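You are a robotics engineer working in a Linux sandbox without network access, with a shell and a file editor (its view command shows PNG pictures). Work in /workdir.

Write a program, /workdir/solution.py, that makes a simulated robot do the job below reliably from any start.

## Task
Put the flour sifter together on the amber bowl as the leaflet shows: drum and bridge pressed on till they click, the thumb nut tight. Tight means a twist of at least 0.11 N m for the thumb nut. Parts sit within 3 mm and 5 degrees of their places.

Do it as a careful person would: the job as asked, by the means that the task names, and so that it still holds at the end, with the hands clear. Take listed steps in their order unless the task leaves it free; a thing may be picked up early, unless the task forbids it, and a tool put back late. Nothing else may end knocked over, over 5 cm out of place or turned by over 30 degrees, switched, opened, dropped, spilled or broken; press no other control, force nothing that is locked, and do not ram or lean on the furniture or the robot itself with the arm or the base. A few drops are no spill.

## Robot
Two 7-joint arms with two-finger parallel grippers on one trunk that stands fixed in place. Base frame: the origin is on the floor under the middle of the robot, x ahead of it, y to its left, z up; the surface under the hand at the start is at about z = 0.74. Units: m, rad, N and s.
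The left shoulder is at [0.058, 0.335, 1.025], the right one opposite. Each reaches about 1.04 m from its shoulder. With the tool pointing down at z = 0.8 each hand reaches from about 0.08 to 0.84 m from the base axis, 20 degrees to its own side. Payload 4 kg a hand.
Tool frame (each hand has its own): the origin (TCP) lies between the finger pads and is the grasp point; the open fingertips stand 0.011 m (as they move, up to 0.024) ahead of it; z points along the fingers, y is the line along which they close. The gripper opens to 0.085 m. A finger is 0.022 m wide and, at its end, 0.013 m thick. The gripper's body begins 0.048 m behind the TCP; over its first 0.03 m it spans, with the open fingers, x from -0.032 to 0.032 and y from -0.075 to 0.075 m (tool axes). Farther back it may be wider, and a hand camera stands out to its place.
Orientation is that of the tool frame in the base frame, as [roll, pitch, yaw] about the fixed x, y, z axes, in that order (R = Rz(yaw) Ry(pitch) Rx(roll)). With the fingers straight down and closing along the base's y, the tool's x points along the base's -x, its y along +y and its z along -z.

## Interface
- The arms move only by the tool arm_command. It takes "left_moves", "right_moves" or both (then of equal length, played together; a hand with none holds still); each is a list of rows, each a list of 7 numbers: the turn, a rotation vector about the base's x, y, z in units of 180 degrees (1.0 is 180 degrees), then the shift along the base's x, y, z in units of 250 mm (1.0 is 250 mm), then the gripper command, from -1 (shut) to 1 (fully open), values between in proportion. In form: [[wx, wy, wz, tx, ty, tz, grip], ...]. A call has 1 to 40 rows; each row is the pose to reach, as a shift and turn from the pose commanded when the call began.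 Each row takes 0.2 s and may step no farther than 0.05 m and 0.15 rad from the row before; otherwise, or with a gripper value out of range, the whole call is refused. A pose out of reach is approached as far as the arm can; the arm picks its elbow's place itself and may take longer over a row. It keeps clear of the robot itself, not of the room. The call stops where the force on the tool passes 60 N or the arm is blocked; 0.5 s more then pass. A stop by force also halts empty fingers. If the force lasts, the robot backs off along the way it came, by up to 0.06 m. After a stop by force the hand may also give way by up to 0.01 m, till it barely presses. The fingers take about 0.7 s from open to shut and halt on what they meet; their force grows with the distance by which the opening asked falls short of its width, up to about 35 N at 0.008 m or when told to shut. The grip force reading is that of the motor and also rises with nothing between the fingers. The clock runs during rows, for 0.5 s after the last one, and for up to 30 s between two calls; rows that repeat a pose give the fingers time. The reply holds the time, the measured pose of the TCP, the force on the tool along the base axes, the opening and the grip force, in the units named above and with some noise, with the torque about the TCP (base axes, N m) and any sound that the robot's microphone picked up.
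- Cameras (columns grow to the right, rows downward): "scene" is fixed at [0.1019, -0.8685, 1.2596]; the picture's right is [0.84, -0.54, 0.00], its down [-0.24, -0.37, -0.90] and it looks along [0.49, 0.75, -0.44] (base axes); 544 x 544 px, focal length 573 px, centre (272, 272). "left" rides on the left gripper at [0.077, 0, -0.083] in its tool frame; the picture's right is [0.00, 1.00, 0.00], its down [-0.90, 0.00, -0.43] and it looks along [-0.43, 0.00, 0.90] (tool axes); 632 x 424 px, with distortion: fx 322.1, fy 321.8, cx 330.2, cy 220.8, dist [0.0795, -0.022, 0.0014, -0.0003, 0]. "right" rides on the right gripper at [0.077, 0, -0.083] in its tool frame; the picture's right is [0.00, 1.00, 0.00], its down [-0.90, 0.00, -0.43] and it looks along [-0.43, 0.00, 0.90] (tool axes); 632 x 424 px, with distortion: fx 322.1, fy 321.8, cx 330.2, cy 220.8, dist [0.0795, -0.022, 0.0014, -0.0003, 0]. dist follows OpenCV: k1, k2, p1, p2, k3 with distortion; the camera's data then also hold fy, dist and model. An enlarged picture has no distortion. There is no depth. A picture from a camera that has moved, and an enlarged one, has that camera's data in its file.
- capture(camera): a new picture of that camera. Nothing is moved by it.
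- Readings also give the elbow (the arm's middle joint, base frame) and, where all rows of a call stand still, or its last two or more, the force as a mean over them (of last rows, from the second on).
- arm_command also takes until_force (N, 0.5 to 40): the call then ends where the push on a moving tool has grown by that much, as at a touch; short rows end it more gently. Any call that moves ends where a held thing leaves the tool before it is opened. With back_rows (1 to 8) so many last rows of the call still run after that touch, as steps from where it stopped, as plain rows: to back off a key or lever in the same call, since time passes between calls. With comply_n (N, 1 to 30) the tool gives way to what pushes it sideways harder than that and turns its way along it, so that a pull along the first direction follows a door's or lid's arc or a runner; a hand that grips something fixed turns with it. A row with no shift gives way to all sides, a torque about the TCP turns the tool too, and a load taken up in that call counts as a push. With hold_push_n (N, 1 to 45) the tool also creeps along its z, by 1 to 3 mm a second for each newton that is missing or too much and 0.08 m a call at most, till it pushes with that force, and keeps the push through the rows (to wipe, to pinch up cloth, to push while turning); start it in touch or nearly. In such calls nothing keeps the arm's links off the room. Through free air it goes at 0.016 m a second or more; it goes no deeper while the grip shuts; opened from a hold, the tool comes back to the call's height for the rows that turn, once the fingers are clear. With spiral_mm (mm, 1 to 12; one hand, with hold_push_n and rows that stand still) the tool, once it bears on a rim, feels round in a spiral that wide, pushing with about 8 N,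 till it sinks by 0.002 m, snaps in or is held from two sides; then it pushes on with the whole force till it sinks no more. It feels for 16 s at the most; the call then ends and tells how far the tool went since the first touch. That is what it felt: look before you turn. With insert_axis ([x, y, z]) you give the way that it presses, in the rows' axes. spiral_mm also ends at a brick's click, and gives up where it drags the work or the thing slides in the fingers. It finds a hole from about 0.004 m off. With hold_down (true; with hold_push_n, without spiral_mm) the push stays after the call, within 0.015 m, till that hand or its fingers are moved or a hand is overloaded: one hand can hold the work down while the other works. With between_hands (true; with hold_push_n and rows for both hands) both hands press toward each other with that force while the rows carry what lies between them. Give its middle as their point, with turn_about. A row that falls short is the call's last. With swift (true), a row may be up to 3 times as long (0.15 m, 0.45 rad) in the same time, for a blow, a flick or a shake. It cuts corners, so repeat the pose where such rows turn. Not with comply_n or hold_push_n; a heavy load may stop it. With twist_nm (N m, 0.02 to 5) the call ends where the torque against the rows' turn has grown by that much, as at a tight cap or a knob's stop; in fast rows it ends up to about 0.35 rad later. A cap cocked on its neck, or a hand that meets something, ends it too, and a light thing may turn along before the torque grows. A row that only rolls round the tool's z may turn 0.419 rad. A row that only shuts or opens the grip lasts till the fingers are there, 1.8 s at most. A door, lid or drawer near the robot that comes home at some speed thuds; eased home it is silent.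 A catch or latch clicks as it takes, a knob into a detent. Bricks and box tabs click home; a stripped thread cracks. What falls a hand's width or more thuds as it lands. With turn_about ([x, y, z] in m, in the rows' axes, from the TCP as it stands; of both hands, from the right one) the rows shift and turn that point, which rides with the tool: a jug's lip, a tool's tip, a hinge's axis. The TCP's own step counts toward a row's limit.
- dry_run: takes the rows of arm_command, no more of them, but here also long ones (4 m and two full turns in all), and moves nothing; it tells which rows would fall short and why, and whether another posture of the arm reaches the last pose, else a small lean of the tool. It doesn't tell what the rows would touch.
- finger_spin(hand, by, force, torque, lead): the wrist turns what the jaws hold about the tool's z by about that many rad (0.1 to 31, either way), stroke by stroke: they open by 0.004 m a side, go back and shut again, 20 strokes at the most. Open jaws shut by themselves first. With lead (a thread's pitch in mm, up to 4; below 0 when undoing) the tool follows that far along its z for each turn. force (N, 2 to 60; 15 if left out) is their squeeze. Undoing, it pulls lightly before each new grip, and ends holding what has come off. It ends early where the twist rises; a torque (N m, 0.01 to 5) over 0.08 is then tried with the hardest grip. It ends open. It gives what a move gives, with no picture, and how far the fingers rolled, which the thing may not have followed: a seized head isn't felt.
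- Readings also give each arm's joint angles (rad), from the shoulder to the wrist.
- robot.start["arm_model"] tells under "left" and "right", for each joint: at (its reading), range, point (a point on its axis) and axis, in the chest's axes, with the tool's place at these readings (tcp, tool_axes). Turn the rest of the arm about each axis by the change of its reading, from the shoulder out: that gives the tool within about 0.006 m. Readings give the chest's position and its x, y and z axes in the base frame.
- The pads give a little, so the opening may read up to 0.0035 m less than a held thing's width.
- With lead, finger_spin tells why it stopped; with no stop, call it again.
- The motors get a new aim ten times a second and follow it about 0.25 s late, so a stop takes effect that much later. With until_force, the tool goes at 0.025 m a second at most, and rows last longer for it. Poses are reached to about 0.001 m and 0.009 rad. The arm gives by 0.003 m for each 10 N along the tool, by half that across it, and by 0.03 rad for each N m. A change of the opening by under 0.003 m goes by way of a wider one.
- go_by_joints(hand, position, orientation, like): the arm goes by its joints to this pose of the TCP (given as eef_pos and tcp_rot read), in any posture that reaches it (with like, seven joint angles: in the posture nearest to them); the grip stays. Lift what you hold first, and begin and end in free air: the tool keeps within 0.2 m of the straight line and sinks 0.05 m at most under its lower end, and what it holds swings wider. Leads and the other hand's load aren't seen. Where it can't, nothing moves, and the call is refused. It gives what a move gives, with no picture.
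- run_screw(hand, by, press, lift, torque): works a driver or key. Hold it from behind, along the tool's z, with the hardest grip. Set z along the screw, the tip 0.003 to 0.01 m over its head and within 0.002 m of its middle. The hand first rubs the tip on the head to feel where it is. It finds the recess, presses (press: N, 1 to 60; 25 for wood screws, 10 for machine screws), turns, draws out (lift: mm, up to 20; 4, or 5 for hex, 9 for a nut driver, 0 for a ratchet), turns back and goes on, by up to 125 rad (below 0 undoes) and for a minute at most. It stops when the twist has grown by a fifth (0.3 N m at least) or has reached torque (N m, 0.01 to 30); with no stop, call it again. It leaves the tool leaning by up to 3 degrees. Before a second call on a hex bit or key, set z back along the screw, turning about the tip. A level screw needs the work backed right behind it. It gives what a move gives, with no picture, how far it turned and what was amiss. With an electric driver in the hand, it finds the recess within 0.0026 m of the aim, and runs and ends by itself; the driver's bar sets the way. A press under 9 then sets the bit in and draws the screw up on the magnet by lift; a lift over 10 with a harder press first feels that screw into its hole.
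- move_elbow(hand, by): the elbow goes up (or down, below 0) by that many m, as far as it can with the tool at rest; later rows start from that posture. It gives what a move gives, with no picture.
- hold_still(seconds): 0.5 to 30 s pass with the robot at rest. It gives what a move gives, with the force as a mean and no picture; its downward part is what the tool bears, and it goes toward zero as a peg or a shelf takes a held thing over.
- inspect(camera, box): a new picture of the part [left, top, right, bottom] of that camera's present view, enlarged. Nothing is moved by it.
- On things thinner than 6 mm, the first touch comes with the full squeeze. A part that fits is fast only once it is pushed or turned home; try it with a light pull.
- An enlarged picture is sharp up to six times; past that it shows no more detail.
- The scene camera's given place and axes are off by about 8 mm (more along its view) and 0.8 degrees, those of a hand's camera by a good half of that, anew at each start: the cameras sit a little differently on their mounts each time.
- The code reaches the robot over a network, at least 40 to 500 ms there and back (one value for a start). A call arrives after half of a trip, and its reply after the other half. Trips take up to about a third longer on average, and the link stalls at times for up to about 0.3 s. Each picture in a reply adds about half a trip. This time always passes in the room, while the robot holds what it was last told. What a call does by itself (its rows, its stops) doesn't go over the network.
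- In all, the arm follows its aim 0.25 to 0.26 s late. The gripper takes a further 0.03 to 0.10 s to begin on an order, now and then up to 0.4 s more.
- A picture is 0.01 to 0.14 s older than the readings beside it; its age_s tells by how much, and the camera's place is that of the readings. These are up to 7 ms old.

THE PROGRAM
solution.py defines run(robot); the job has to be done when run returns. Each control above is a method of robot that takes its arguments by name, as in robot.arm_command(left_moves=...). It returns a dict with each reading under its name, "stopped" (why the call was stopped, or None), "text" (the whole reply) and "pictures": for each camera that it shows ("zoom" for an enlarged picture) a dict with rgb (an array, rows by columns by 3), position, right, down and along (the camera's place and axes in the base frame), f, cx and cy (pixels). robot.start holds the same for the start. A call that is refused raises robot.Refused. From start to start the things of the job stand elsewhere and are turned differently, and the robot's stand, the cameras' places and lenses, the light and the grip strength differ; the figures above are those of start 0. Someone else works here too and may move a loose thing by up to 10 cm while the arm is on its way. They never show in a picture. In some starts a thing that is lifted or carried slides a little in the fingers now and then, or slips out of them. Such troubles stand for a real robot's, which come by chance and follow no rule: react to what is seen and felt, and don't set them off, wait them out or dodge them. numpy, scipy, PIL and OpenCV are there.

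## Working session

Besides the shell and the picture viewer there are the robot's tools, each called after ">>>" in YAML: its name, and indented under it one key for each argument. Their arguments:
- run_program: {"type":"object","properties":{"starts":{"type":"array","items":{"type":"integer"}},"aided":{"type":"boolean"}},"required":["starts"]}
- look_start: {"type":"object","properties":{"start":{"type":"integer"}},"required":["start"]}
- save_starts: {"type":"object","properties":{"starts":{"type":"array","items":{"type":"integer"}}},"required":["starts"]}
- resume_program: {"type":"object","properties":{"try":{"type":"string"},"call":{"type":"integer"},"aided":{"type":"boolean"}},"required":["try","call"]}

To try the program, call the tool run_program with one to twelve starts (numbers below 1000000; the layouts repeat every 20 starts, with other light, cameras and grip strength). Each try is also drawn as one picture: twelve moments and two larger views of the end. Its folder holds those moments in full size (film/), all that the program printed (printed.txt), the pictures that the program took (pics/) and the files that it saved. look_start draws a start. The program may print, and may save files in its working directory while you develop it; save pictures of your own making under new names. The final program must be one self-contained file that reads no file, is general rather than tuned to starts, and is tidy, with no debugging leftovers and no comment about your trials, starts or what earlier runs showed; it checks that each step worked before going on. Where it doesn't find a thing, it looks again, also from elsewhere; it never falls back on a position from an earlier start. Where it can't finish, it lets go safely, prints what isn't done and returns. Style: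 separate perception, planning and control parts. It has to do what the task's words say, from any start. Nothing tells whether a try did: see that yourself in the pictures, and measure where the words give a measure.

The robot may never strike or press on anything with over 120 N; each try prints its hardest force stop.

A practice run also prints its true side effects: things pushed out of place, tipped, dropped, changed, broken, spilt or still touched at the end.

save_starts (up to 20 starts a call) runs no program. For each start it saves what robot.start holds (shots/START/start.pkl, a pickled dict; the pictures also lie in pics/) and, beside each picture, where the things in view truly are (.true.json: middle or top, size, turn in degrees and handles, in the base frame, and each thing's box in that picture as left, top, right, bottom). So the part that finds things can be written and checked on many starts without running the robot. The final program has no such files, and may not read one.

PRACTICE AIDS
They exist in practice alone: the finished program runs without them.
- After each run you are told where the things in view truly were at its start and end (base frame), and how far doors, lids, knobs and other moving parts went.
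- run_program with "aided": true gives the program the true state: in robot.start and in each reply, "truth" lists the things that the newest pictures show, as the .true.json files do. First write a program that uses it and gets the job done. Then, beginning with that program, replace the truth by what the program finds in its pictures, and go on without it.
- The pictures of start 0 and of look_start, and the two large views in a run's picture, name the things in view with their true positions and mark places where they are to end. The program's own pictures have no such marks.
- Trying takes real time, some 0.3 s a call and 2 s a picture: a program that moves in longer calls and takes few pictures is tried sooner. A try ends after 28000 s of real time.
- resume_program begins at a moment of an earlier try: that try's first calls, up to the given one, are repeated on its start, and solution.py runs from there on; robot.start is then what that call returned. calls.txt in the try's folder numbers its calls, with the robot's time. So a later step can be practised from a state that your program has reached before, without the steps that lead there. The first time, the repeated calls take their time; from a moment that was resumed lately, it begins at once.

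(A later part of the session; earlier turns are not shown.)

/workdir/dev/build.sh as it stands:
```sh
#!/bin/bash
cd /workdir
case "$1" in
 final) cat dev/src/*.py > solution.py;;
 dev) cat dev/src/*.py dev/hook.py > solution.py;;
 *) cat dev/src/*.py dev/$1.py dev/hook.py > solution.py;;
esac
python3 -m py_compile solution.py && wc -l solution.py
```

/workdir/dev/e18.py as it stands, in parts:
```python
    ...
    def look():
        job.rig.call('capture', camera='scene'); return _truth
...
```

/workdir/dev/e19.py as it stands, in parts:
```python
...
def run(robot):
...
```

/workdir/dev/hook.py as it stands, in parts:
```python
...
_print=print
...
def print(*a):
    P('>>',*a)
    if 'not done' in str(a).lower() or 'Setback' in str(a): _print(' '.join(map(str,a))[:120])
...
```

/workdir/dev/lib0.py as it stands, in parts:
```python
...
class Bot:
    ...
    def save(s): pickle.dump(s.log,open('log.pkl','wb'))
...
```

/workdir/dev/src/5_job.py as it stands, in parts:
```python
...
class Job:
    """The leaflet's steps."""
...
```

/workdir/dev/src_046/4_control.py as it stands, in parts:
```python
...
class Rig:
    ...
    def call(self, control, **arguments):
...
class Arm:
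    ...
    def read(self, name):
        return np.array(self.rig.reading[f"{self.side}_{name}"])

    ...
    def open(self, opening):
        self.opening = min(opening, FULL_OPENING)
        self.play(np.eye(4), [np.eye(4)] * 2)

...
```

>>> run_program:
  starts: [770,771,772,773,774,775,776,777,778,779]

```text
start 770: the program ran to its end; ended at 737 s after 329 calls; force stops 0; side effects: none; picture: runs/057_start770/film.png
truly, at the start (base frame, m): amber bowl middle [0.36, 0.087, 0.77], turned 59.0 degrees; sifter collar middle [0.28, 0.438, 0.757], turned -88.0 degrees; mesh disc middle [0.479, 0.422, 0.754], turned 134.0 degrees; sifter paddle middle [0.457, -0.183, 0.79], turned 87.0 degrees; sifter crank middle [0.346, -0.367, 0.758], turned 167.0 degrees; sifter drum middle [0.33, -0.159, 0.775], turned 179.0 degrees; sifter bridge middle [0.483, 0.215, 0.751], turned 176.0 degrees; thumb nut middle [0.501, -0.377, 0.747], turned -18.0 degrees; drum tray middle [0.407, -0.187, 0.746], turned -91.0 degrees; sifter leaflet middle [0.695, 0.092, 0.873], turned -91.0 degrees; mesh tray middle [0.389, 0.419, 0.746], turned -91.0 degrees
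truly, at the end (base frame, m): amber bowl middle [0.36, 0.087, 0.77], turned 59.0 degrees; sifter collar middle [0.361, 0.087, 0.803], turned -88.0 degrees; mesh disc middle [0.361, 0.087, 0.813], turned 138.0 degrees; sifter paddle middle [0.361, 0.086, 0.853], turned 93.0 degrees; sifter crank middle [0.362, 0.06, 0.894], turned -87.0 degrees; sifter drum middle [0.361, 0.106, 0.837], turned 1.0 degrees; sifter bridge middle [0.361, 0.087, 0.865], turned -179.0 degrees; thumb nut middle [0.361, 0.086, 0.895], turned -15.0 degrees; mesh tray middle [0.389, 0.419, 0.746], turned -91.0 degrees
Done: the sifter is together and its thumb nut is tight.

start 771: the program ran to its end; ended at 727 s after 325 calls; force stops 0; side effects: none; picture: runs/057_start771/film.png
truly, at the start (base frame, m): amber bowl middle [0.577, -0.086, 0.77], turned 143.0 degrees; sifter collar middle [0.439, 0.273, 0.757], turned 74.0 degrees; mesh disc middle [0.636, 0.182, 0.754], turned 95.0 degrees; sifter paddle middle [0.643, -0.337, 0.79], turned -89.0 degrees; sifter crank middle [0.621, -0.524, 0.762], turned 178.0 degrees; sifter drum middle [0.48, -0.415, 0.775], turned 8.0 degrees; sifter bridge middle [0.627, 0.344, 0.755], turned -17.0 degrees; thumb nut middle [0.625, -0.439, 0.751], turned -86.0 degrees; mesh tray middle [0.544, 0.24, 0.746], turned -91.0 degrees; drum tray middle [0.542, -0.395, 0.746], turned -92.0 degrees; sifter leaflet middle [0.836, -0.065, 0.873], turned -90.0 degrees
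truly, at the end (base frame, m): amber bowl middle [0.576, -0.087, 0.77], turned 143.0 degrees; sifter collar middle [0.576, -0.086, 0.803], turned 76.0 degrees; mesh disc middle [0.575, -0.087, 0.813], turned 96.0 degrees; sifter paddle middle [0.576, -0.086, 0.853], turned -88.0 degrees; sifter crank middle [0.575, -0.059, 0.894], turned 93.0 degrees; sifter drum middle [0.576, -0.105, 0.837], turned -178.0 degrees; sifter bridge middle [0.576, -0.086, 0.865], turned 2.0 degrees; thumb nut middle [0.576, -0.085, 0.895], turned -84.0 degrees; drum tray middle [0.542, -0.395, 0.746], turned -92.0 degrees; mesh tray middle [0.544, 0.24, 0.746], turned -91.0 degrees
Done: the sifter is together and its thumb nut is tight.

start 772: the program ran to its end; ended at 866 s after 362 calls; force stops 0; side effects: none; picture: runs/057_start772/film.png
truly, at the start (base frame, m): amber bowl middle [0.365, -0.001, 0.77], turned 96.0 degrees; sifter collar middle [0.56, 0.028, 0.753], turned -91.0 degrees; mesh disc middle [0.399, 0.192, 0.754], turned 57.0 degrees; sifter paddle middle [0.35, -0.142, 0.786], turned -99.0 degrees; sifter crank middle [0.522, -0.105, 0.758], turned 104.0 degrees; sifter drum middle [0.347, -0.319, 0.775], turned 104.0 degrees; sifter bridge middle [0.6, 0.242, 0.756], turned -175.0 degrees; thumb nut middle [0.602, -0.552, 0.747], turned 180.0 degrees; mesh tray middle [0.46, 0.265, 0.746], turned -90.0 degrees; sifter leaflet middle [0.742, -0.04, 0.873], turned -90.0 degrees; drum tray middle [0.46, -0.345, 0.746], turned -90.0 degrees
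truly, at the end (base frame, m): amber bowl middle [0.365, -0.001, 0.77], turned 96.0 degrees; sifter collar middle [0.364, 0.0, 0.803], turned -89.0 degrees; mesh disc middle [0.364, -0.001, 0.813], turned 58.0 degrees; sifter paddle middle [0.364, 0.0, 0.853], turned -88.0 degrees; sifter crank middle [0.363, 0.026, 0.894], turned 94.0 degrees; sifter drum middle [0.365, -0.019, 0.837], turned -178.0 degrees; sifter bridge middle [0.364, 0.0, 0.865], turned -178.0 degrees; thumb nut middle [0.364, 0.001, 0.895], turned -113.0 degrees; drum tray middle [0.46, -0.345, 0.746], turned -90.0 degrees; mesh tray middle [0.46, 0.265, 0.746], turned -90.0 degrees
Done: the sifter is together and its thumb nut is tight.

start 773: the program ran to its end; ended at 885 s after 397 calls; force stops 0; side effects: none; picture: runs/057_start773/film.png
truly, at the start (base frame, m): amber bowl middle [0.589, 0.014, 0.77], turned 98.0 degrees; sifter collar middle [0.413, 0.244, 0.757], turned -89.0 degrees; mesh disc middle [0.585, 0.229, 0.754], turned -15.0 degrees; sifter paddle middle [0.59, -0.365, 0.79], turned 29.0 degrees; sifter crank middle [0.4, -0.103, 0.758], turned -139.0 degrees; sifter drum middle [0.433, -0.242, 0.775], turned 174.0 degrees; sifter bridge middle [0.519, 0.494, 0.751], turned -13.0 degrees; thumb nut middle [0.632, -0.501, 0.747], turned 158.0 degrees; mesh tray middle [0.491, 0.285, 0.746], turned -89.0 degrees; drum tray middle [0.51, -0.295, 0.746], turned -90.0 degrees
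truly, at the end (base frame, m): amber bowl middle [0.588, 0.014, 0.77], turned 98.0 degrees; sifter collar middle [0.587, 0.014, 0.803], turned -85.0 degrees; mesh disc middle [0.587, 0.014, 0.813], turned -17.0 degrees; sifter paddle middle [0.587, 0.014, 0.853], turned 0.0 degrees; sifter crank middle [0.588, 0.041, 0.894], turned 90.0 degrees; sifter drum middle [0.587, -0.005, 0.837], turned 180.0 degrees; sifter bridge middle [0.587, 0.014, 0.865], turned -1.0 degrees; thumb nut middle [0.587, 0.015, 0.895], turned -142.0 degrees; mesh tray middle [0.491, 0.285, 0.746], turned -89.0 degrees; drum tray middle [0.51, -0.295, 0.746], turned -90.0 degrees
Setback: the left arm was stopped on its way: stopped in row 9 (left hand): the held thing left the tool; the commanded pose is now the measured one.
Setback: the thumb nut is not where it was.
Done: the sifter is together and its thumb nut is tight.

start 774: the program ran to its end; ended at 812 s after 315 calls; force stops 0; side effects: none; picture: runs/057_start774/film.png
truly, at the start (base frame, m): amber bowl middle [0.454, 0.078, 0.77], turned -15.0 degrees; sifter collar middle [0.409, 0.368, 0.757], turned -6.0 degrees; mesh disc middle [0.598, 0.353, 0.754], turned -173.0 degrees; sifter paddle middle [0.579, -0.101, 0.79], turned 19.0 degrees; sifter crank middle [0.539, -0.274, 0.762], turned -25.0 degrees; sifter drum middle [0.418, -0.151, 0.775], turned 179.0 degrees; sifter bridge middle [0.525, 0.232, 0.751], turned 8.0 degrees; thumb nut middle [0.548, -0.369, 0.747], turned -151.0 degrees; mesh tray middle [0.497, 0.416, 0.746], turned -91.0 degrees; drum tray middle [0.496, -0.179, 0.746], turned -91.0 degrees; sifter leaflet middle [0.794, 0.117, 0.873], turned -91.0 degrees
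truly, at the end (base frame, m): amber bowl middle [0.454, 0.078, 0.77], turned -15.0 degrees; sifter collar middle [0.456, 0.078, 0.803], turned -6.0 degrees; mesh disc middle [0.456, 0.078, 0.813], turned -169.0 degrees; sifter paddle middle [0.455, 0.078, 0.853], turned 0.0 degrees; sifter crank middle [0.455, 0.051, 0.894], turned -90.0 degrees; sifter drum middle [0.456, 0.097, 0.837], turned -1.0 degrees; sifter bridge middle [0.456, 0.078, 0.865], turned -1.0 degrees; thumb nut middle [0.455, 0.077, 0.895], turned -147.0 degrees; mesh tray middle [0.497, 0.416, 0.746], turned -91.0 degrees
Done: the sifter is together and its thumb nut is tight.

start 775: the program ran to its end; ended at 882 s after 335 calls; force stops 0; side effects: none; picture: runs/057_start775/film.png
truly, at the start (base frame, m): amber bowl middle [0.515, 0.143, 0.77], turned 62.0 degrees; sifter collar middle [0.331, 0.347, 0.757], turned 122.0 degrees; mesh disc middle [0.532, 0.314, 0.754], turned 84.0 degrees; sifter paddle middle [0.551, -0.254, 0.79], turned -163.0 degrees; sifter crank middle [0.436, -0.408, 0.758], turned 5.0 degrees; sifter drum middle [0.373, -0.197, 0.775], turned -179.0 degrees; sifter bridge middle [0.485, 0.512, 0.756], turned -27.0 degrees; thumb nut middle [0.533, 0.023, 0.747], turned 19.0 degrees; mesh tray middle [0.442, 0.391, 0.746], turned -90.0 degrees; drum tray middle [0.451, -0.221, 0.746], turned -89.0 degrees; sifter leaflet middle [0.742, 0.06, 0.873], turned -90.0 degrees
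truly, at the end (base frame, m): amber bowl middle [0.516, 0.143, 0.77], turned 61.0 degrees; sifter collar middle [0.517, 0.142, 0.803], turned 121.0 degrees; mesh disc middle [0.517, 0.143, 0.813], turned 84.0 degrees; sifter paddle middle [0.517, 0.143, 0.853], turned 179.0 degrees; sifter crank middle [0.516, 0.116, 0.894], turned -90.0 degrees; sifter drum middle [0.517, 0.161, 0.837], turned 0.0 degrees; sifter bridge middle [0.517, 0.142, 0.865], turned 0.0 degrees; thumb nut middle [0.517, 0.142, 0.895], turned 24.0 degrees; mesh tray middle [0.442, 0.391, 0.746], turned -90.0 degrees; drum tray middle [0.451, -0.221, 0.746], turned -89.0 degrees
Done: the sifter is together and its thumb nut is tight.

start 776: the program ran to its end; ended at 847 s after 390 calls; force stops 0; side effects: none; picture: runs/057_start776/film.png
truly, at the start (base frame, m): amber bowl middle [0.637, 0.034, 0.77], turned 37.0 degrees; sifter collar middle [0.505, 0.29, 0.757], turned -59.0 degrees; mesh disc middle [0.697, 0.335, 0.754], turned -179.0 degrees; sifter paddle middle [0.723, -0.283, 0.79], turned -73.0 degrees; sifter crank middle [0.652, -0.386, 0.762], turned -23.0 degrees; sifter drum middle [0.529, -0.252, 0.775], turned -89.0 degrees; sifter bridge middle [0.585, 0.487, 0.755], turned -131.0 degrees; thumb nut middle [0.69, -0.175, 0.751], turned -110.0 degrees; mesh tray middle [0.61, 0.315, 0.746], turned -90.0 degrees; drum tray middle [0.607, -0.296, 0.746], turned -90.0 degrees; sifter leaflet middle [0.892, 0.01, 0.873], turned -90.0 degrees
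truly, at the end (base frame, m): amber bowl middle [0.637, 0.034, 0.77], turned 37.0 degrees; sifter collar middle [0.638, 0.035, 0.803], turned -58.0 degrees; mesh disc middle [0.638, 0.035, 0.813], turned -179.0 degrees; sifter paddle middle [0.638, 0.034, 0.853], turned 1.0 degrees; sifter crank middle [0.638, 0.008, 0.894], turned -89.0 degrees; sifter drum middle [0.638, 0.054, 0.837], turned 1.0 degrees; sifter bridge middle [0.638, 0.035, 0.865], turned -179.0 degrees; thumb nut middle [0.638, 0.034, 0.895], turned -104.0 degrees; mesh tray middle [0.61, 0.315, 0.746], turned -90.0 degrees; drum tray middle [0.607, -0.296, 0.746], turned -90.0 degrees
Setback: the paddle is not where it was.
Done: the sifter is together and its thumb nut is tight.

start 777: the program ran to its end; ended at 727 s after 324 calls; force stops 0; side effects: none; picture: runs/057_start777/film.png
truly, at the start (base frame, m): amber bowl middle [0.369, -0.079, 0.77], turned 120.0 degrees; sifter collar middle [0.369, 0.138, 0.757], turned -10.0 degrees; mesh disc middle [0.536, -0.05, 0.75], turned 79.0 degrees; sifter paddle middle [0.535, -0.323, 0.79], turned -42.0 degrees; sifter crank middle [0.522, -0.443, 0.762], turned -21.0 degrees; sifter drum middle [0.358, -0.35, 0.775], turned 78.0 degrees; sifter bridge middle [0.522, 0.35, 0.757], turned 62.0 degrees; thumb nut middle [0.403, -0.466, 0.751], turned 59.0 degrees; drum tray middle [0.453, -0.378, 0.746], turned -87.0 degrees; mesh tray middle [0.456, 0.214, 0.746], turned -88.0 degrees; sifter leaflet middle [0.742, -0.09, 0.873], turned -90.0 degrees
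truly, at the end (base frame, m): amber bowl middle [0.368, -0.079, 0.77], turned 119.0 degrees; sifter collar middle [0.367, -0.078, 0.803], turned -13.0 degrees; mesh disc middle [0.367, -0.079, 0.813], turned 76.0 degrees; sifter paddle middle [0.367, -0.078, 0.853], turned -1.0 degrees; sifter crank middle [0.368, -0.051, 0.894], turned 88.0 degrees; sifter drum middle [0.366, -0.097, 0.837], turned 178.0 degrees; sifter bridge middle [0.367, -0.078, 0.865], turned -2.0 degrees; thumb nut middle [0.367, -0.077, 0.895], turned 63.0 degrees; drum tray middle [0.453, -0.378, 0.746], turned -87.0 degrees; mesh tray middle [0.456, 0.214, 0.746], turned -88.0 degrees
Done: the sifter is together and its thumb nut is tight.

start 778: the program ran to its end; ended at 902 s after 345 calls; force stops 0; side effects: none; picture: runs/057_start778/film.png
truly, at the start (base frame, m): amber bowl middle [0.524, 0.037, 0.77], turned -70.0 degrees; sifter collar middle [0.417, 0.243, 0.757], turned -89.0 degrees; mesh disc middle [0.573, 0.245, 0.754], turned -89.0 degrees; sifter paddle middle [0.616, -0.195, 0.79], turned 89.0 degrees; sifter crank middle [0.63, -0.342, 0.762], turned -161.0 degrees; sifter drum middle [0.425, -0.214, 0.775], turned 180.0 degrees; sifter bridge middle [0.512, 0.401, 0.757], turned 67.0 degrees; thumb nut middle [0.463, -0.346, 0.751], turned -154.0 degrees; mesh tray middle [0.495, 0.284, 0.746], turned -89.0 degrees; drum tray middle [0.503, -0.241, 0.746], turned -90.0 degrees; sifter leaflet middle [0.792, 0.063, 0.873], turned -88.0 degrees
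truly, at the end (base frame, m): amber bowl middle [0.525, 0.038, 0.77], turned -71.0 degrees; sifter collar middle [0.526, 0.038, 0.803], turned -90.0 degrees; mesh disc middle [0.526, 0.039, 0.813], turned -91.0 degrees; sifter paddle middle [0.526, 0.038, 0.853], turned 89.0 degrees; sifter crank middle [0.525, 0.011, 0.894], turned -91.0 degrees; sifter drum middle [0.526, 0.057, 0.837], turned -1.0 degrees; sifter bridge middle [0.526, 0.038, 0.865], turned -1.0 degrees; thumb nut middle [0.526, 0.037, 0.895], turned -152.0 degrees; mesh tray middle [0.495, 0.284, 0.746], turned -89.0 degrees; drum tray middle [0.503, -0.241, 0.746], turned -90.0 degrees
Setback: the collar is not where it was.
Done: the sifter is together and its thumb nut is tight.

start 779: the program ran to its end; ended at 879 s after 360 calls; force stops 0; side effects: none; picture: runs/057_start779/film.png
truly, at the start (base frame, m): amber bowl middle [0.455, -0.108, 0.77], turned 89.0 degrees; sifter collar middle [0.442, 0.194, 0.757], turned 30.0 degrees; mesh disc middle [0.631, 0.194, 0.754], turned -88.0 degrees; sifter paddle middle [0.631, -0.372, 0.79], turned -17.0 degrees; sifter crank middle [0.702, -0.185, 0.758], turned 79.0 degrees; sifter drum middle [0.467, -0.409, 0.775], turned -20.0 degrees; sifter bridge middle [0.62, 0.309, 0.755], turned 161.0 degrees; thumb nut middle [0.548, -0.596, 0.747], turned 30.0 degrees; mesh tray middle [0.551, 0.232, 0.746], turned -88.0 degrees; drum tray middle [0.56, -0.395, 0.746], turned -90.0 degrees; sifter leaflet middle [0.842, -0.09, 0.873], turned -90.0 degrees
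truly, at the end (base frame, m): amber bowl middle [0.454, -0.108, 0.77], turned 88.0 degrees; sifter collar middle [0.453, -0.107, 0.803], turned 28.0 degrees; mesh disc middle [0.453, -0.107, 0.813], turned -89.0 degrees; sifter paddle middle [0.453, -0.106, 0.853], turned -1.0 degrees; sifter crank middle [0.455, -0.08, 0.894], turned 88.0 degrees; sifter drum middle [0.453, -0.126, 0.837], turned 179.0 degrees; sifter bridge middle [0.453, -0.107, 0.865], turned 179.0 degrees; thumb nut middle [0.454, -0.106, 0.895], turned 27.0 degrees; drum tray middle [0.56, -0.395, 0.746], turned -90.0 degrees
Done: the sifter is together and its thumb nut is tight.
```

```bash
cd /workdir; cat > dev/mont.py <<'E'
import glob,sys
from PIL import Image, ImageDraw
def tile(files,cols,out,w=400,h=268):
    M=Image.new('RGB',(w*cols,h*((len(files)+cols-1)//cols)))
    for k,f in enumerate(files):
        im=Image.open(f).convert('RGB').resize((w,h))
        ImageDraw.Draw(im).text((4,4),f.split('/')[-3][-3:]+' '+f.split('/')[-1],fill=(255,255,0))
        M.paste(im,(w*(k%cols),h*(k//cols)))
    M.save(out)
runs=sorted(glob.glob(sys.argv[1]))
tile([sorted(glob.glob(r+'/pics/*zoom*.png'))[-1] for r in runs],4,'/tmp/ends.png')
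files=[]
for r in runs:
    fs=sorted(glob.glob(r+'/pics/*.png'))
    whole=['zoom' not in f for f in fs]
    first=[k for k in range(2,len(fs)) if fs[k].endswith('left.png') and not whole[k-1] and int(fs[k].split('/')[-1][:3])>85]
    for k in first: files+=[fs[k-2],fs[k-1],fs[k],fs[min(k+6,len(fs)-1)]]
if files: tile(files,4,'/tmp/setbacks.png')
print(len(files)//4)
E
python3 dev/mont.py 'runs/057_*'
```

```text
4
```

View /tmp/ends.png

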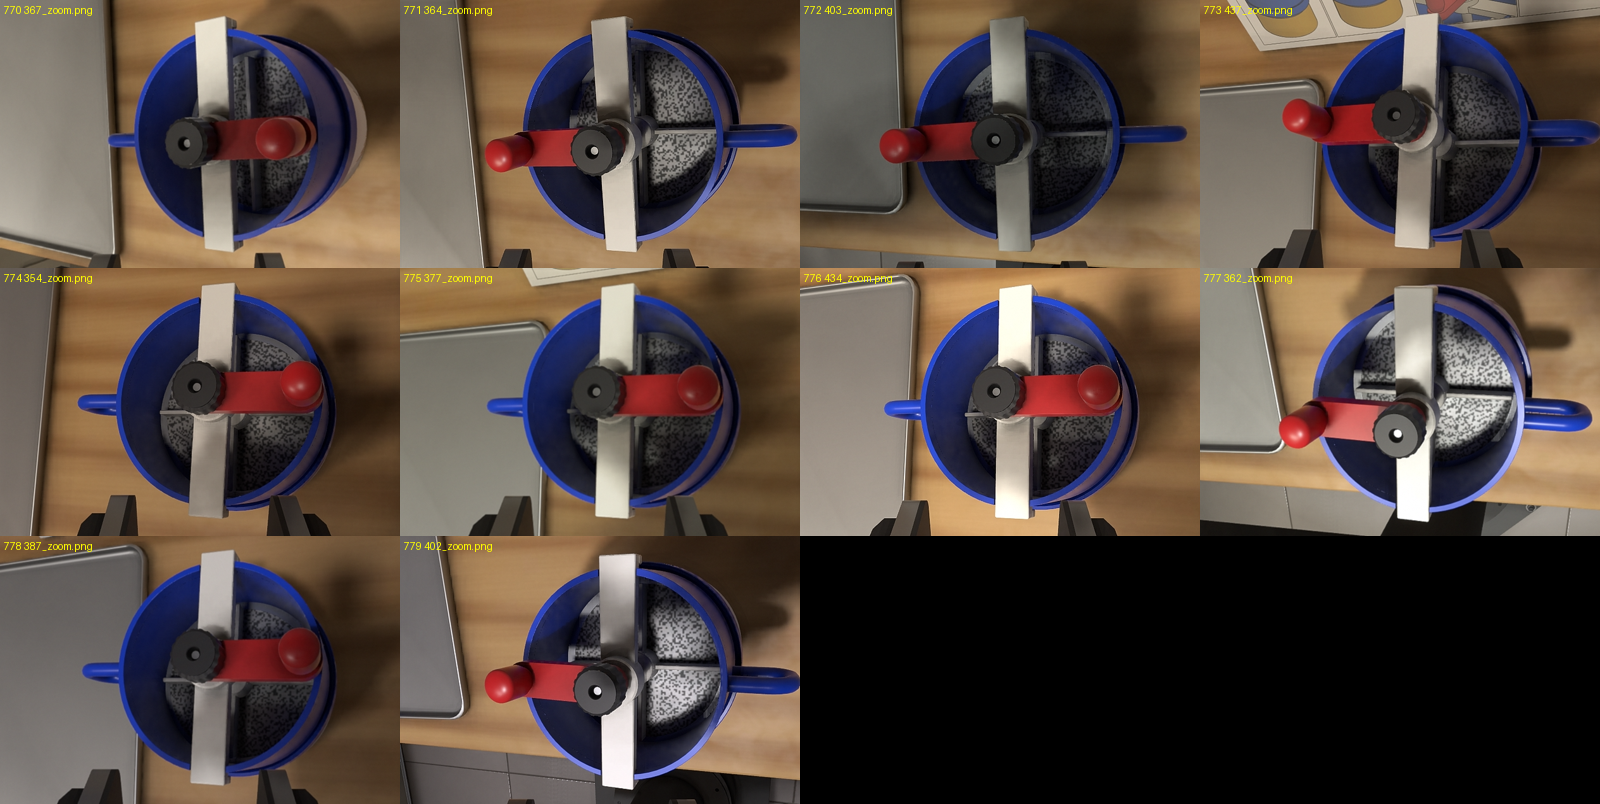

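View /tmp/setbacks.png

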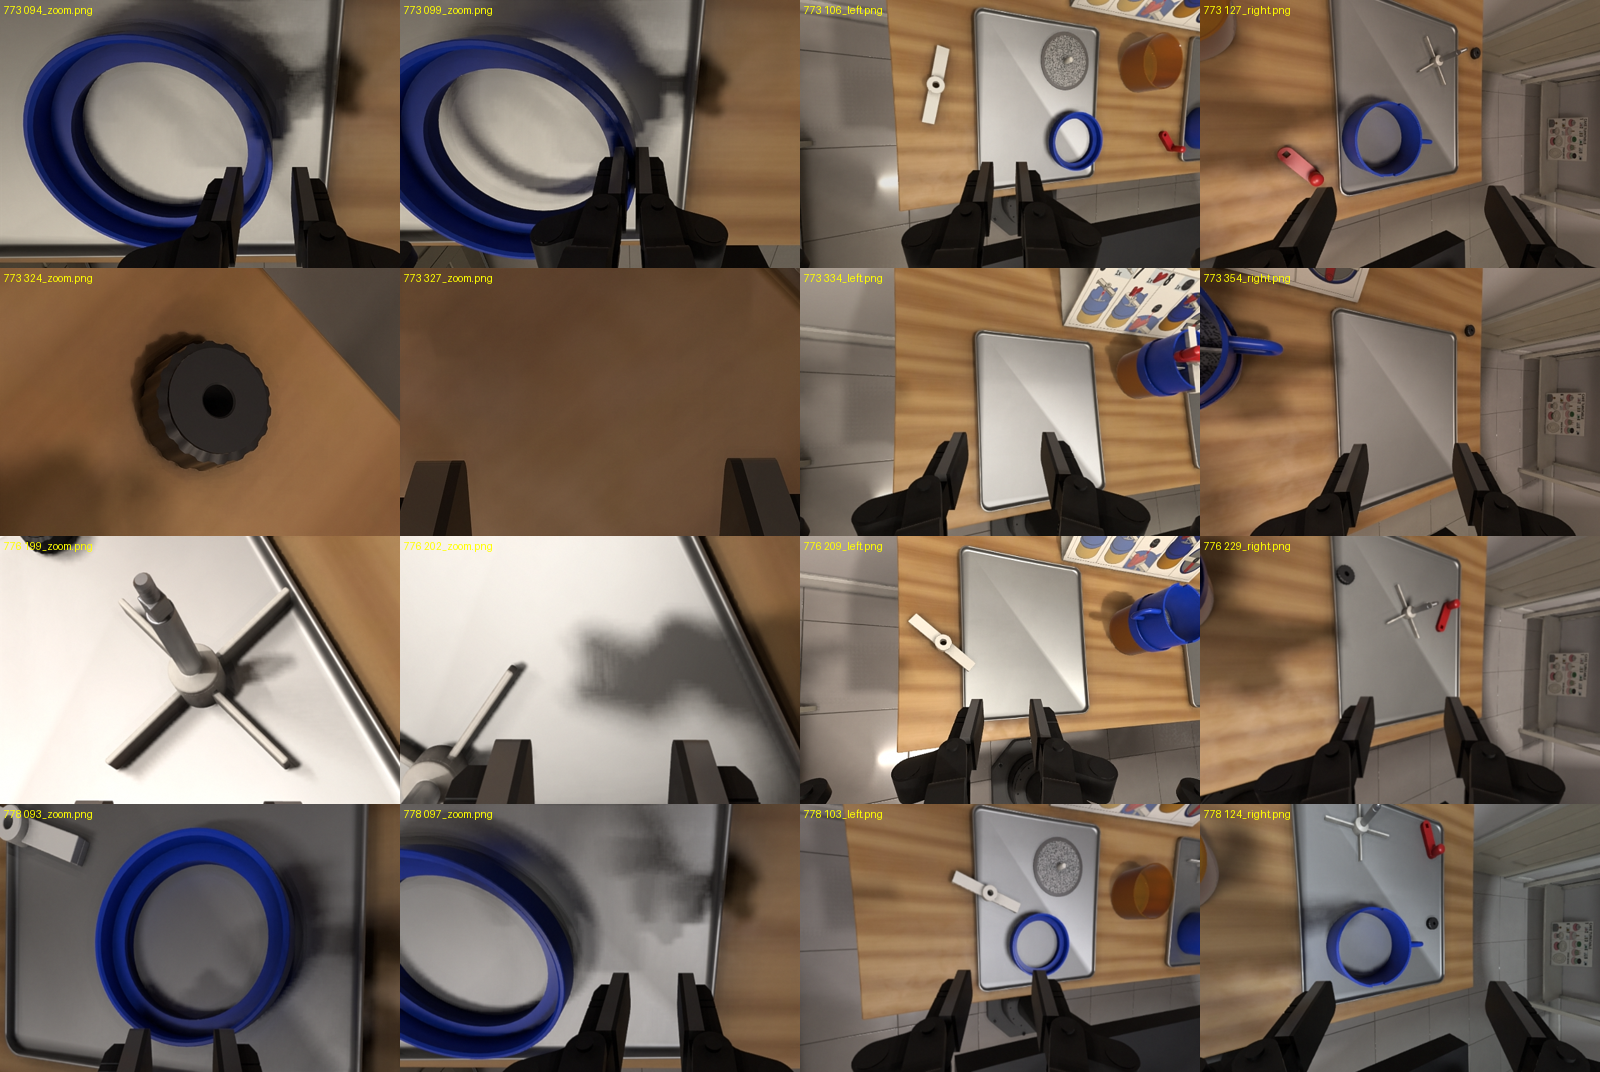

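```bash
cd /workdir; cat dev/e18.py; dev/build.sh e18; tail -1 runs/057_start773/calls.txt; tail -1 runs/057_start772/calls.txt; tail -1 runs/054_start766/calls.txt
```

```text
def run(robot):
    job = Job(robot); b = job.bench
    def look():
        job.rig.call('capture', camera='scene'); return _truth
    T = look()
    _print('tilts', {n[:6]: t['tilt'] for n, t in T.items() if 'tray' not in n and 'leaf' not in n})
    b.loose = {}
    names = {BOWL: 'bowl', COLLAR: 'collar', MESH: 'mesh disc', DRUM: 'drum', PADDLE: 'paddle', BRIDGE: 'bridge', CRANK: 'crank', NUT: 'thumb nut'}
    b.stack = {s: true_pose(T[n]) for s, n in names.items()}
    xy = b.stack[BRIDGE][:2, 3]
    b.stack[CRANK] = upright((*xy, b.stack[BRIDGE][2, 3] + .0233), yaw_of(b.stack[CRANK]))
    b.stack[NUT] = upright((*T['thumb nut']['centre'][:2], b.stack[BRIDGE][2, 3] + .034))
    b.depth = [t for n, t in T.items() if 'tray' in n][0]['centre'][0]
    b.parked = set(b.arms)
    helper = job.helper(); arm = job.reach_down([b.other(helper)], NUT, NUT_HOLDS, 0)
    with job.knob_held(helper, 0.024):
        arm.shut(); arm.shut()
        job.rig.call('hold_still', seconds=2); zero = arm.read('torque')[2]; out = []
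        for k in range(14):
            arm.play(np.eye(4), [turn(z=2.5 * DEG)] * 2)
            tz = [job.rig.call('hold_still', seconds=.5)[arm.side + '_torque'][2] - zero for _ in range(3)]
            T = look(); out.append(f"{-np.mean(tz):.2f}")
        _print('undo torque:', ' '.join(out))
        arm.open(0.04); arm.rise(0.05)
    arm = job.reach_down([arm], BRIDGE, turned(pinch(32, 8, 0, 20, gap=4), (0, 180)), 0)
    arm.shut(); z0 = {n: t['centre'][2] for n, t in look().items()}
    arm.slide((0, 0, 0.02), 2 * MM); T = look()
    _print('lifted by the bridge, mm:', {n[:6]: round(1e3 * (t['centre'][2] - z0[n])) for n, t in T.items() if 'tray' not in n and 'leaf' not in n}, 'pops', -job.rig.latches)
1904 solution.py
397 884.5 s arm_command
361 866.0 s arm_command
351 804.8 s arm_command
```

>>> resume_program:
  try: "057_start773"
  call: 397
  aided: true

```text
start 773: the program ran to its end; ended at 679 s after 20 calls; force stops 0; side effects: none; picture: runs/058_start773/film.png
truly, at the start (base frame, m): amber bowl middle [0.589, 0.014, 0.77], turned 98.0 degrees; sifter collar middle [0.413, 0.244, 0.757], turned -89.0 degrees; mesh disc middle [0.585, 0.229, 0.754], turned -15.0 degrees; sifter paddle middle [0.59, -0.365, 0.79], turned 29.0 degrees; sifter crank middle [0.4, -0.103, 0.758], turned -139.0 degrees; sifter drum middle [0.433, -0.242, 0.775], turned 174.0 degrees; sifter bridge middle [0.519, 0.494, 0.751], turned -13.0 degrees; thumb nut middle [0.632, -0.501, 0.747], turned 158.0 degrees; mesh tray middle [0.491, 0.285, 0.746], turned -89.0 degrees; drum tray middle [0.51, -0.295, 0.746], turned -90.0 degrees
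truly, at the end (base frame, m): amber bowl middle [0.589, 0.014, 0.77], turned 98.0 degrees; sifter collar middle [0.59, 0.014, 0.803], turned -80.0 degrees; sifter paddle middle [0.589, 0.013, 0.853], turned -1.0 degrees; sifter crank middle [0.46, -0.084, 0.758], turned -134.0 degrees; sifter drum middle [0.59, -0.005, 0.838], turned -179.0 degrees; sifter bridge middle [0.519, 0.494, 0.751], turned -13.0 degrees; thumb nut middle [0.632, -0.501, 0.747], turned 158.0 degrees; sifter leaflet middle [0.792, 0.01, 0.873], turned -90.0 degrees; drum tray middle [0.51, -0.295, 0.746], turned -90.0 degrees; mesh tray middle [0.491, 0.285, 0.746], turned -89.0 degrees
tilts {'bowl': 0, 'collar': 0, 'mesh d': 0, 'paddle': 0, 'crank': 0, 'drum': 0, 'bridge': 0, 'thumb ': 0}
CRASH Setback('the left arm finds no way')
```

>>> resume_program:
  try: "057_start772"
  call: 361
  aided: true

```text
start 772: the program ran to its end; ended at 664 s after 10 calls; force stops 0; side effects: sf bowl is still touched; sf drum is still touched; sf crank does not stay where it was left; picture: runs/059_start772/film.png
truly, at the start (base frame, m): amber bowl middle [0.365, -0.001, 0.77], turned 96.0 degrees; sifter collar middle [0.56, 0.028, 0.753], turned -91.0 degrees; mesh disc middle [0.399, 0.192, 0.754], turned 57.0 degrees; sifter paddle middle [0.35, -0.142, 0.786], turned -99.0 degrees; sifter crank middle [0.522, -0.105, 0.758], turned 104.0 degrees; sifter drum middle [0.347, -0.319, 0.775], turned 104.0 degrees; sifter bridge middle [0.6, 0.242, 0.756], turned -175.0 degrees; thumb nut middle [0.602, -0.552, 0.747], turned 180.0 degrees; mesh tray middle [0.46, 0.265, 0.746], turned -90.0 degrees; sifter leaflet middle [0.742, -0.04, 0.873], turned -90.0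 degrees; drum tray middle [0.46, -0.345, 0.746], turned -90.0 degrees
truly, at the end (base frame, m): amber bowl middle [0.365, -0.001, 0.77], turned 96.0 degrees; sifter collar middle [0.56, 0.028, 0.753], turned -91.0 degrees; mesh disc middle [0.399, 0.192, 0.754], turned 57.0 degrees; sifter paddle middle [0.364, 0.001, 0.792], turned -91.0 degrees; sifter crank middle [0.372, 0.029, 0.836], turned 70.0 degrees; sifter drum middle [0.373, 0.001, 0.831], turned 174.0 degrees; sifter bridge middle [0.6, 0.242, 0.756], turned -175.0 degrees; thumb nut middle [0.324, 0.016, 0.759], turned 84.0 degrees; mesh tray middle [0.46, 0.265, 0.746], turned -90.0 degrees; drum tray middle [0.46, -0.345, 0.746], turned -90.0 degrees; sifter leaflet middle [0.742, -0.04, 0.873], turned -90.0 degrees
tilts {'bowl': 0, 'collar': 0, 'mesh d': 0, 'paddle': 0, 'crank': 19, 'drum': 0, 'bridge': 1, 'thumb ': 109}
CRASH Setback('the right hand met something on its way down')
```

>>> resume_program:
  try: "054_start766"
  call: 351
  aided: true

```text
start 766: the program ran to its end; ended at 805 s after 3 calls; force stops 0; side effects: none; picture: runs/060_start766/film.png
truly, at the start (base frame, m): amber bowl middle [0.643, 0.015, 0.77], turned -55.0 degrees; sifter collar middle [0.469, 0.224, 0.757], turned -91.0 degrees; mesh disc middle [0.648, 0.245, 0.754], turned 76.0 degrees; sifter paddle middle [0.657, -0.284, 0.79], turned 102.0 degrees; sifter crank middle [0.665, -0.461, 0.762], turned 145.0 degrees; sifter drum middle [0.462, -0.301, 0.775], turned -47.0 degrees; sifter bridge middle [0.612, 0.383, 0.757], turned 143.0 degrees; thumb nut middle [0.639, -0.521, 0.747], turned -15.0 degrees; mesh tray middle [0.547, 0.262, 0.746], turned -91.0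 degrees; drum tray middle [0.549, -0.362, 0.746], turned -92.0 degrees
truly, at the end (base frame, m): amber bowl middle [0.642, 0.015, 0.77], turned -55.0 degrees; sifter collar middle [0.641, 0.016, 0.803], turned -105.0 degrees; sifter crank middle [0.642, 0.043, 0.894], turned 91.0 degrees; sifter drum middle [0.642, -0.003, 0.837], turned -179.0 degrees; sifter bridge middle [0.641, 0.016, 0.865], turned -179.0 degrees; thumb nut middle [0.642, 0.017, 0.895], turned -7.0 degrees; drum tray middle [0.549, -0.362, 0.746], turned -92.0 degrees; mesh tray middle [0.547, 0.262, 0.746], turned -91.0 degrees
tilts {'bowl': 0, 'collar': 0, 'paddle': 1, 'crank': 4, 'drum': 0, 'bridge': 0, 'thumb ': 1}
CRASH KeyError('mesh disc')
```

```bash
cd /workdir; python3 - <<'E'
s=open('dev/e18.py').read()
s=s.replace("for s, n in names.items()}","for s, n in names.items() if n in T}").replace("for n, t in T.items() if 'tray' not in n and 'leaf' not in n}, 'pops'","for n, t in T.items() if 'tray' not in n and 'leaf' not in n and n in z0}, 'pops'")
open('dev/e18.py','w').write(s)
s=s.replace("def run(robot):\n    job = Job(robot); b = job.bench","_whole = run\ndef run(robot):\n    _whole(robot)\n    job = Job(robot); b = job.bench; job.rig.call('hold_still', seconds=1); _truth.clear()")
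s=s.replace("    T = look()\n","    T = look()\n    _print('end', {n[:6]: (t['centre'], t['yaw']) for n, t in T.items() if n in ('bowl','drum','bridge','crank','thumb nut')})\n",1)
open('dev/e19.py','w').write(s)
E
dev/build.sh e19; head -12 dev/e19.py
```

```text
1907 solution.py

_whole = run
def run(robot):
    _whole(robot)
    job = Job(robot); b = job.bench; job.rig.call('hold_still', seconds=1); _truth.clear()
    def look():
        job.rig.call('capture', camera='scene'); return _truth
    T = look()
    _print('end', {n[:6]: (t['centre'], t['yaw']) for n, t in T.items() if n in ('bowl','drum','bridge','crank','thumb nut')})
    _print('tilts', {n[:6]: t['tilt'] for n, t in T.items() if 'tray' not in n and 'leaf' not in n})
    b.loose = {}
    names = {BOWL: 'bowl', COLLAR: 'collar', MESH: 'mesh disc', DRUM: 'drum', PADDLE: 'paddle', BRIDGE: 'bridge', CRANK: 'crank', NUT: 'thumb nut'}
```

>>> run_program:
  starts: [772,773,766,778]
  aided: true

```text
start 772: the program ran to its end; ended at 1013 s after 466 calls; force stops 0; side effects: sf bridge is still touched; picture: runs/061_start772/film.png
truly, at the start (base frame, m): amber bowl middle [0.365, -0.001, 0.77], turned 96.0 degrees; sifter collar middle [0.56, 0.028, 0.753], turned -91.0 degrees; mesh disc middle [0.399, 0.192, 0.754], turned 57.0 degrees; sifter paddle middle [0.35, -0.142, 0.786], turned -99.0 degrees; sifter crank middle [0.522, -0.105, 0.758], turned 104.0 degrees; sifter drum middle [0.347, -0.319, 0.775], turned 104.0 degrees; sifter bridge middle [0.6, 0.242, 0.756], turned -175.0 degrees; thumb nut middle [0.602, -0.552, 0.747], turned 180.0 degrees; mesh tray middle [0.46, 0.265, 0.746], turned -90.0 degrees; sifter leaflet middle [0.742, -0.04, 0.873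], turned -90.0 degrees; drum tray middle [0.46, -0.345, 0.746], turned -90.0 degrees
truly, at the end (base frame, m): amber bowl middle [0.365, 0.0, 0.77], turned 96.0 degrees; sifter collar middle [0.366, 0.001, 0.824], turned -91.0 degrees; mesh disc middle [0.367, 0.001, 0.834], turned 55.0 degrees; sifter paddle middle [0.367, 0.001, 0.873], turned -80.0 degrees; sifter crank middle [0.364, 0.028, 0.915], turned 96.0 degrees; sifter drum middle [0.366, -0.018, 0.858], turned -179.0 degrees; sifter bridge middle [0.366, 0.001, 0.886], turned -180.0 degrees; thumb nut middle [0.366, 0.002, 0.915], turned -89.0 degrees; mesh tray middle [0.46, 0.265, 0.746], turned -90.0 degrees; sifter leaflet middle [0.742, -0.04, 0.873], turned -90.0 degrees; drum tray middle [0.46, -0.345, 0.746], turned -90.0 degrees
end {'bowl': ([0.364, -0.001, 0.77], 95.0), 'crank': ([0.363, 0.027, 0.894], 92.0), 'drum': ([0.364, -0.019, 0.837], -179.0), 'bridge': ([0.364, 0.0, 0.865], -180.0), 'thumb ': ([0.364, 0.001, 0.895], -120.0)}
tilts {'bowl': 0, 'collar': 0, 'mesh d': 0, 'paddle': 1, 'crank': 3, 'drum': 0, 'bridge': 0, 'thumb ': 1}
undo torque: 0.00 0.00 -0.00 0.02 0.04 0.10 0.18 0.22 0.20 0.23 0.19 0.15 0.11 0.09
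lifted by the bridge, mm: {'bowl': 0, 'collar': 20, 'mesh d': 20, 'paddle': 20, 'crank': 20, 'drum': 21, 'bridge': 21, 'thumb ': 20} pops 0

start 773: the program ran to its end; ended at 848 s after 409 calls; force stops 0; side effects: sf bridge is still touched; picture: runs/061_start773/film.png
truly, at the start (base frame, m): amber bowl middle [0.589, 0.014, 0.77], turned 98.0 degrees; sifter collar middle [0.413, 0.244, 0.757], turned -89.0 degrees; mesh disc middle [0.585, 0.229, 0.754], turned -15.0 degrees; sifter paddle middle [0.59, -0.365, 0.79], turned 29.0 degrees; sifter crank middle [0.4, -0.103, 0.758], turned -139.0 degrees; sifter drum middle [0.433, -0.242, 0.775], turned 174.0 degrees; sifter bridge middle [0.519, 0.494, 0.751], turned -13.0 degrees; thumb nut middle [0.632, -0.501, 0.747], turned 158.0 degrees; mesh tray middle [0.491, 0.285, 0.746], turned -89.0 degrees; drum tray middle [0.51, -0.295, 0.746], turned -90.0 degrees
truly, at the end (base frame, m): amber bowl middle [0.587, 0.015, 0.77], turned 97.0 degrees; sifter collar middle [0.588, 0.015, 0.823], turned -92.0 degrees; mesh disc middle [0.588, 0.014, 0.833], turned -14.0 degrees; sifter paddle middle [0.588, 0.015, 0.872], turned 15.0 degrees; sifter crank middle [0.583, 0.041, 0.914], turned 100.0 degrees; sifter drum middle [0.588, -0.004, 0.857], turned -180.0 degrees; sifter bridge middle [0.588, 0.015, 0.885], turned 0.0 degrees; thumb nut middle [0.588, 0.016, 0.914], turned -120.0 degrees; sifter leaflet middle [0.792, 0.01, 0.873], turned -90.0 degrees; mesh tray middle [0.491, 0.285, 0.746], turned -89.0 degrees; drum tray middle [0.51, -0.295, 0.746], turned -90.0 degrees
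end {'bowl': ([0.587, 0.014, 0.77], 97.0), 'crank': ([0.586, 0.042, 0.894], 91.0), 'drum': ([0.586, -0.004, 0.837], 180.0), 'bridge': ([0.586, 0.015, 0.865], 0.0), 'thumb ': ([0.587, 0.016, 0.895], -151.0)}
tilts {'bowl': 0, 'collar': 0, 'mesh d': 0, 'paddle': 1, 'crank': 4, 'drum': 0, 'bridge': 0, 'thumb ': 1}
undo torque: -0.02 -0.01 -0.01 -0.02 -0.00 0.02 0.05 0.08 0.13 0.15 0.15 0.11 0.08 0.05
lifted by the bridge, mm: {'bowl': 0, 'collar': 20, 'mesh d': 20, 'paddle': 19, 'crank': 19, 'drum': 20, 'bridge': 20, 'thumb ': 19} pops 0

start 766: the program ran to its end; ended at 1032 s after 504 calls; force stops 0; side effects: sf bridge is still touched; picture: runs/061_start766/film.png
truly, at the start (base frame, m): amber bowl middle [0.643, 0.015, 0.77], turned -55.0 degrees; sifter collar middle [0.469, 0.224, 0.757], turned -91.0 degrees; mesh disc middle [0.648, 0.245, 0.754], turned 76.0 degrees; sifter paddle middle [0.657, -0.284, 0.79], turned 102.0 degrees; sifter crank middle [0.665, -0.461, 0.762], turned 145.0 degrees; sifter drum middle [0.462, -0.301, 0.775], turned -47.0 degrees; sifter bridge middle [0.612, 0.383, 0.757], turned 143.0 degrees; thumb nut middle [0.639, -0.521, 0.747], turned -15.0 degrees; mesh tray middle [0.547, 0.262, 0.746], turned -91.0 degrees; drum tray middle [0.549, -0.362, 0.746], turned -92.0 degrees
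truly, at the end (base frame, m): amber bowl middle [0.643, 0.016, 0.77], turned -55.0 degrees; sifter collar middle [0.632, 0.015, 0.812], turned -91.0 degrees; mesh disc middle [0.634, 0.015, 0.822], turned 76.0 degrees; sifter paddle middle [0.641, 0.016, 0.86], turned 98.0 degrees; sifter crank middle [0.647, 0.042, 0.901], turned 95.0 degrees; sifter drum middle [0.638, -0.003, 0.845], turned -180.0 degrees; sifter bridge middle [0.644, 0.016, 0.873], turned -180.0 degrees; thumb nut middle [0.65, 0.017, 0.901], turned 13.0 degrees; sifter leaflet middle [0.849, -0.029, 0.873], turned -90.0 degrees; mesh tray middle [0.547, 0.262, 0.746], turned -91.0 degrees; drum tray middle [0.549, -0.362, 0.746], turned -92.0 degrees
Setback: the left arm was stopped on its way: stopped in row 7 (left hand): the held thing left the tool; the commanded 
Setback: the right arm finds no way.
end {'bowl': ([0.643, 0.015, 0.77], -55.0), 'crank': ([0.642, 0.043, 0.894], 91.0), 'drum': ([0.642, -0.003, 0.837], -180.0), 'bridge': ([0.642, 0.016, 0.865], -179.0), 'thumb ': ([0.642, 0.017, 0.895], -10.0)}
tilts {'bowl': 0, 'collar': 0, 'mesh d': 0, 'paddle': 1, 'crank': 4, 'drum': 0, 'bridge': 0, 'thumb ': 1}
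undo torque: 0.03 0.02 0.00 0.05 0.07 0.04 0.10 0.16 0.18 0.18 0.18 0.17 0.16 0.11
lifted by the bridge, mm: {'bowl': 0, 'collar': 9, 'mesh d': 9, 'paddle': 7, 'crank': 6, 'drum': 8, 'bridge': 8, 'thumb ': 6} pops 0

start 778: the program ran to its end; ended at 979 s after 410 calls; force stops 0; side effects: sf bridge is still touched; picture: runs/061_start778/film.png
truly, at the start (base frame, m): amber bowl middle [0.524, 0.037, 0.77], turned -70.0 degrees; sifter collar middle [0.417, 0.243, 0.757], turned -89.0 degrees; mesh disc middle [0.573, 0.245, 0.754], turned -89.0 degrees; sifter paddle middle [0.616, -0.195, 0.79], turned 89.0 degrees; sifter crank middle [0.63, -0.342, 0.762], turned -161.0 degrees; sifter drum middle [0.425, -0.214, 0.775], turned 180.0 degrees; sifter bridge middle [0.512, 0.401, 0.757], turned 67.0 degrees; thumb nut middle [0.463, -0.346, 0.751], turned -154.0 degrees; mesh tray middle [0.495, 0.284, 0.746], turned -89.0 degrees; drum tray middle [0.503, -0.241, 0.746], turned -90.0 degrees; sifter leaflet middle [0.792, 0.063, 0.873], turned -88.0 degrees
truly, at the end (base frame, m): amber bowl middle [0.524, 0.038, 0.77], turned -72.0 degrees; sifter collar middle [0.523, 0.037, 0.823], turned -87.0 degrees; mesh disc middle [0.524, 0.038, 0.833], turned -89.0 degrees; sifter paddle middle [0.524, 0.038, 0.872], turned 96.0 degrees; sifter crank middle [0.525, 0.011, 0.914], turned -88.0 degrees; sifter drum middle [0.524, 0.056, 0.857], turned 0.0 degrees; sifter bridge middle [0.524, 0.037, 0.885], turned 0.0 degrees; thumb nut middle [0.524, 0.037, 0.914], turned -145.0 degrees; mesh tray middle [0.495, 0.284, 0.746], turned -89.0 degrees; sifter leaflet middle [0.792, 0.063, 0.873], turned -88.0 degrees; drum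 tray middle [0.503, -0.241, 0.746], turned -90.0 degrees
end {'bowl': ([0.525, 0.038, 0.77], -71.0), 'crank': ([0.525, 0.011, 0.894], -91.0), 'drum': ([0.526, 0.057, 0.837], 0.0), 'bridge': ([0.526, 0.038, 0.865], 0.0), 'thumb ': ([0.525, 0.037, 0.895], -152.0)}
tilts {'bowl': 0, 'collar': 0, 'mesh d': 0, 'paddle': 1, 'crank': 4, 'drum': 0, 'bridge': 0, 'thumb ': 1}
undo torque: -0.00 -0.00 0.03 0.02 0.08 0.13 0.15 0.15 0.11 0.07 0.12 0.14 0.16 0.18
lifted by the bridge, mm: {'bowl': 0, 'collar': 20, 'mesh d': 20, 'paddle': 19, 'crank': 19, 'drum': 20, 'bridge': 20, 'thumb ': 19} pops 0
```

```bash
cd /workdir; dev/build.sh final; cmp solution.py dev/final_054.py && echo "identical to the validated file"
```

```text
1774 solution.py
identical to the validated file
```

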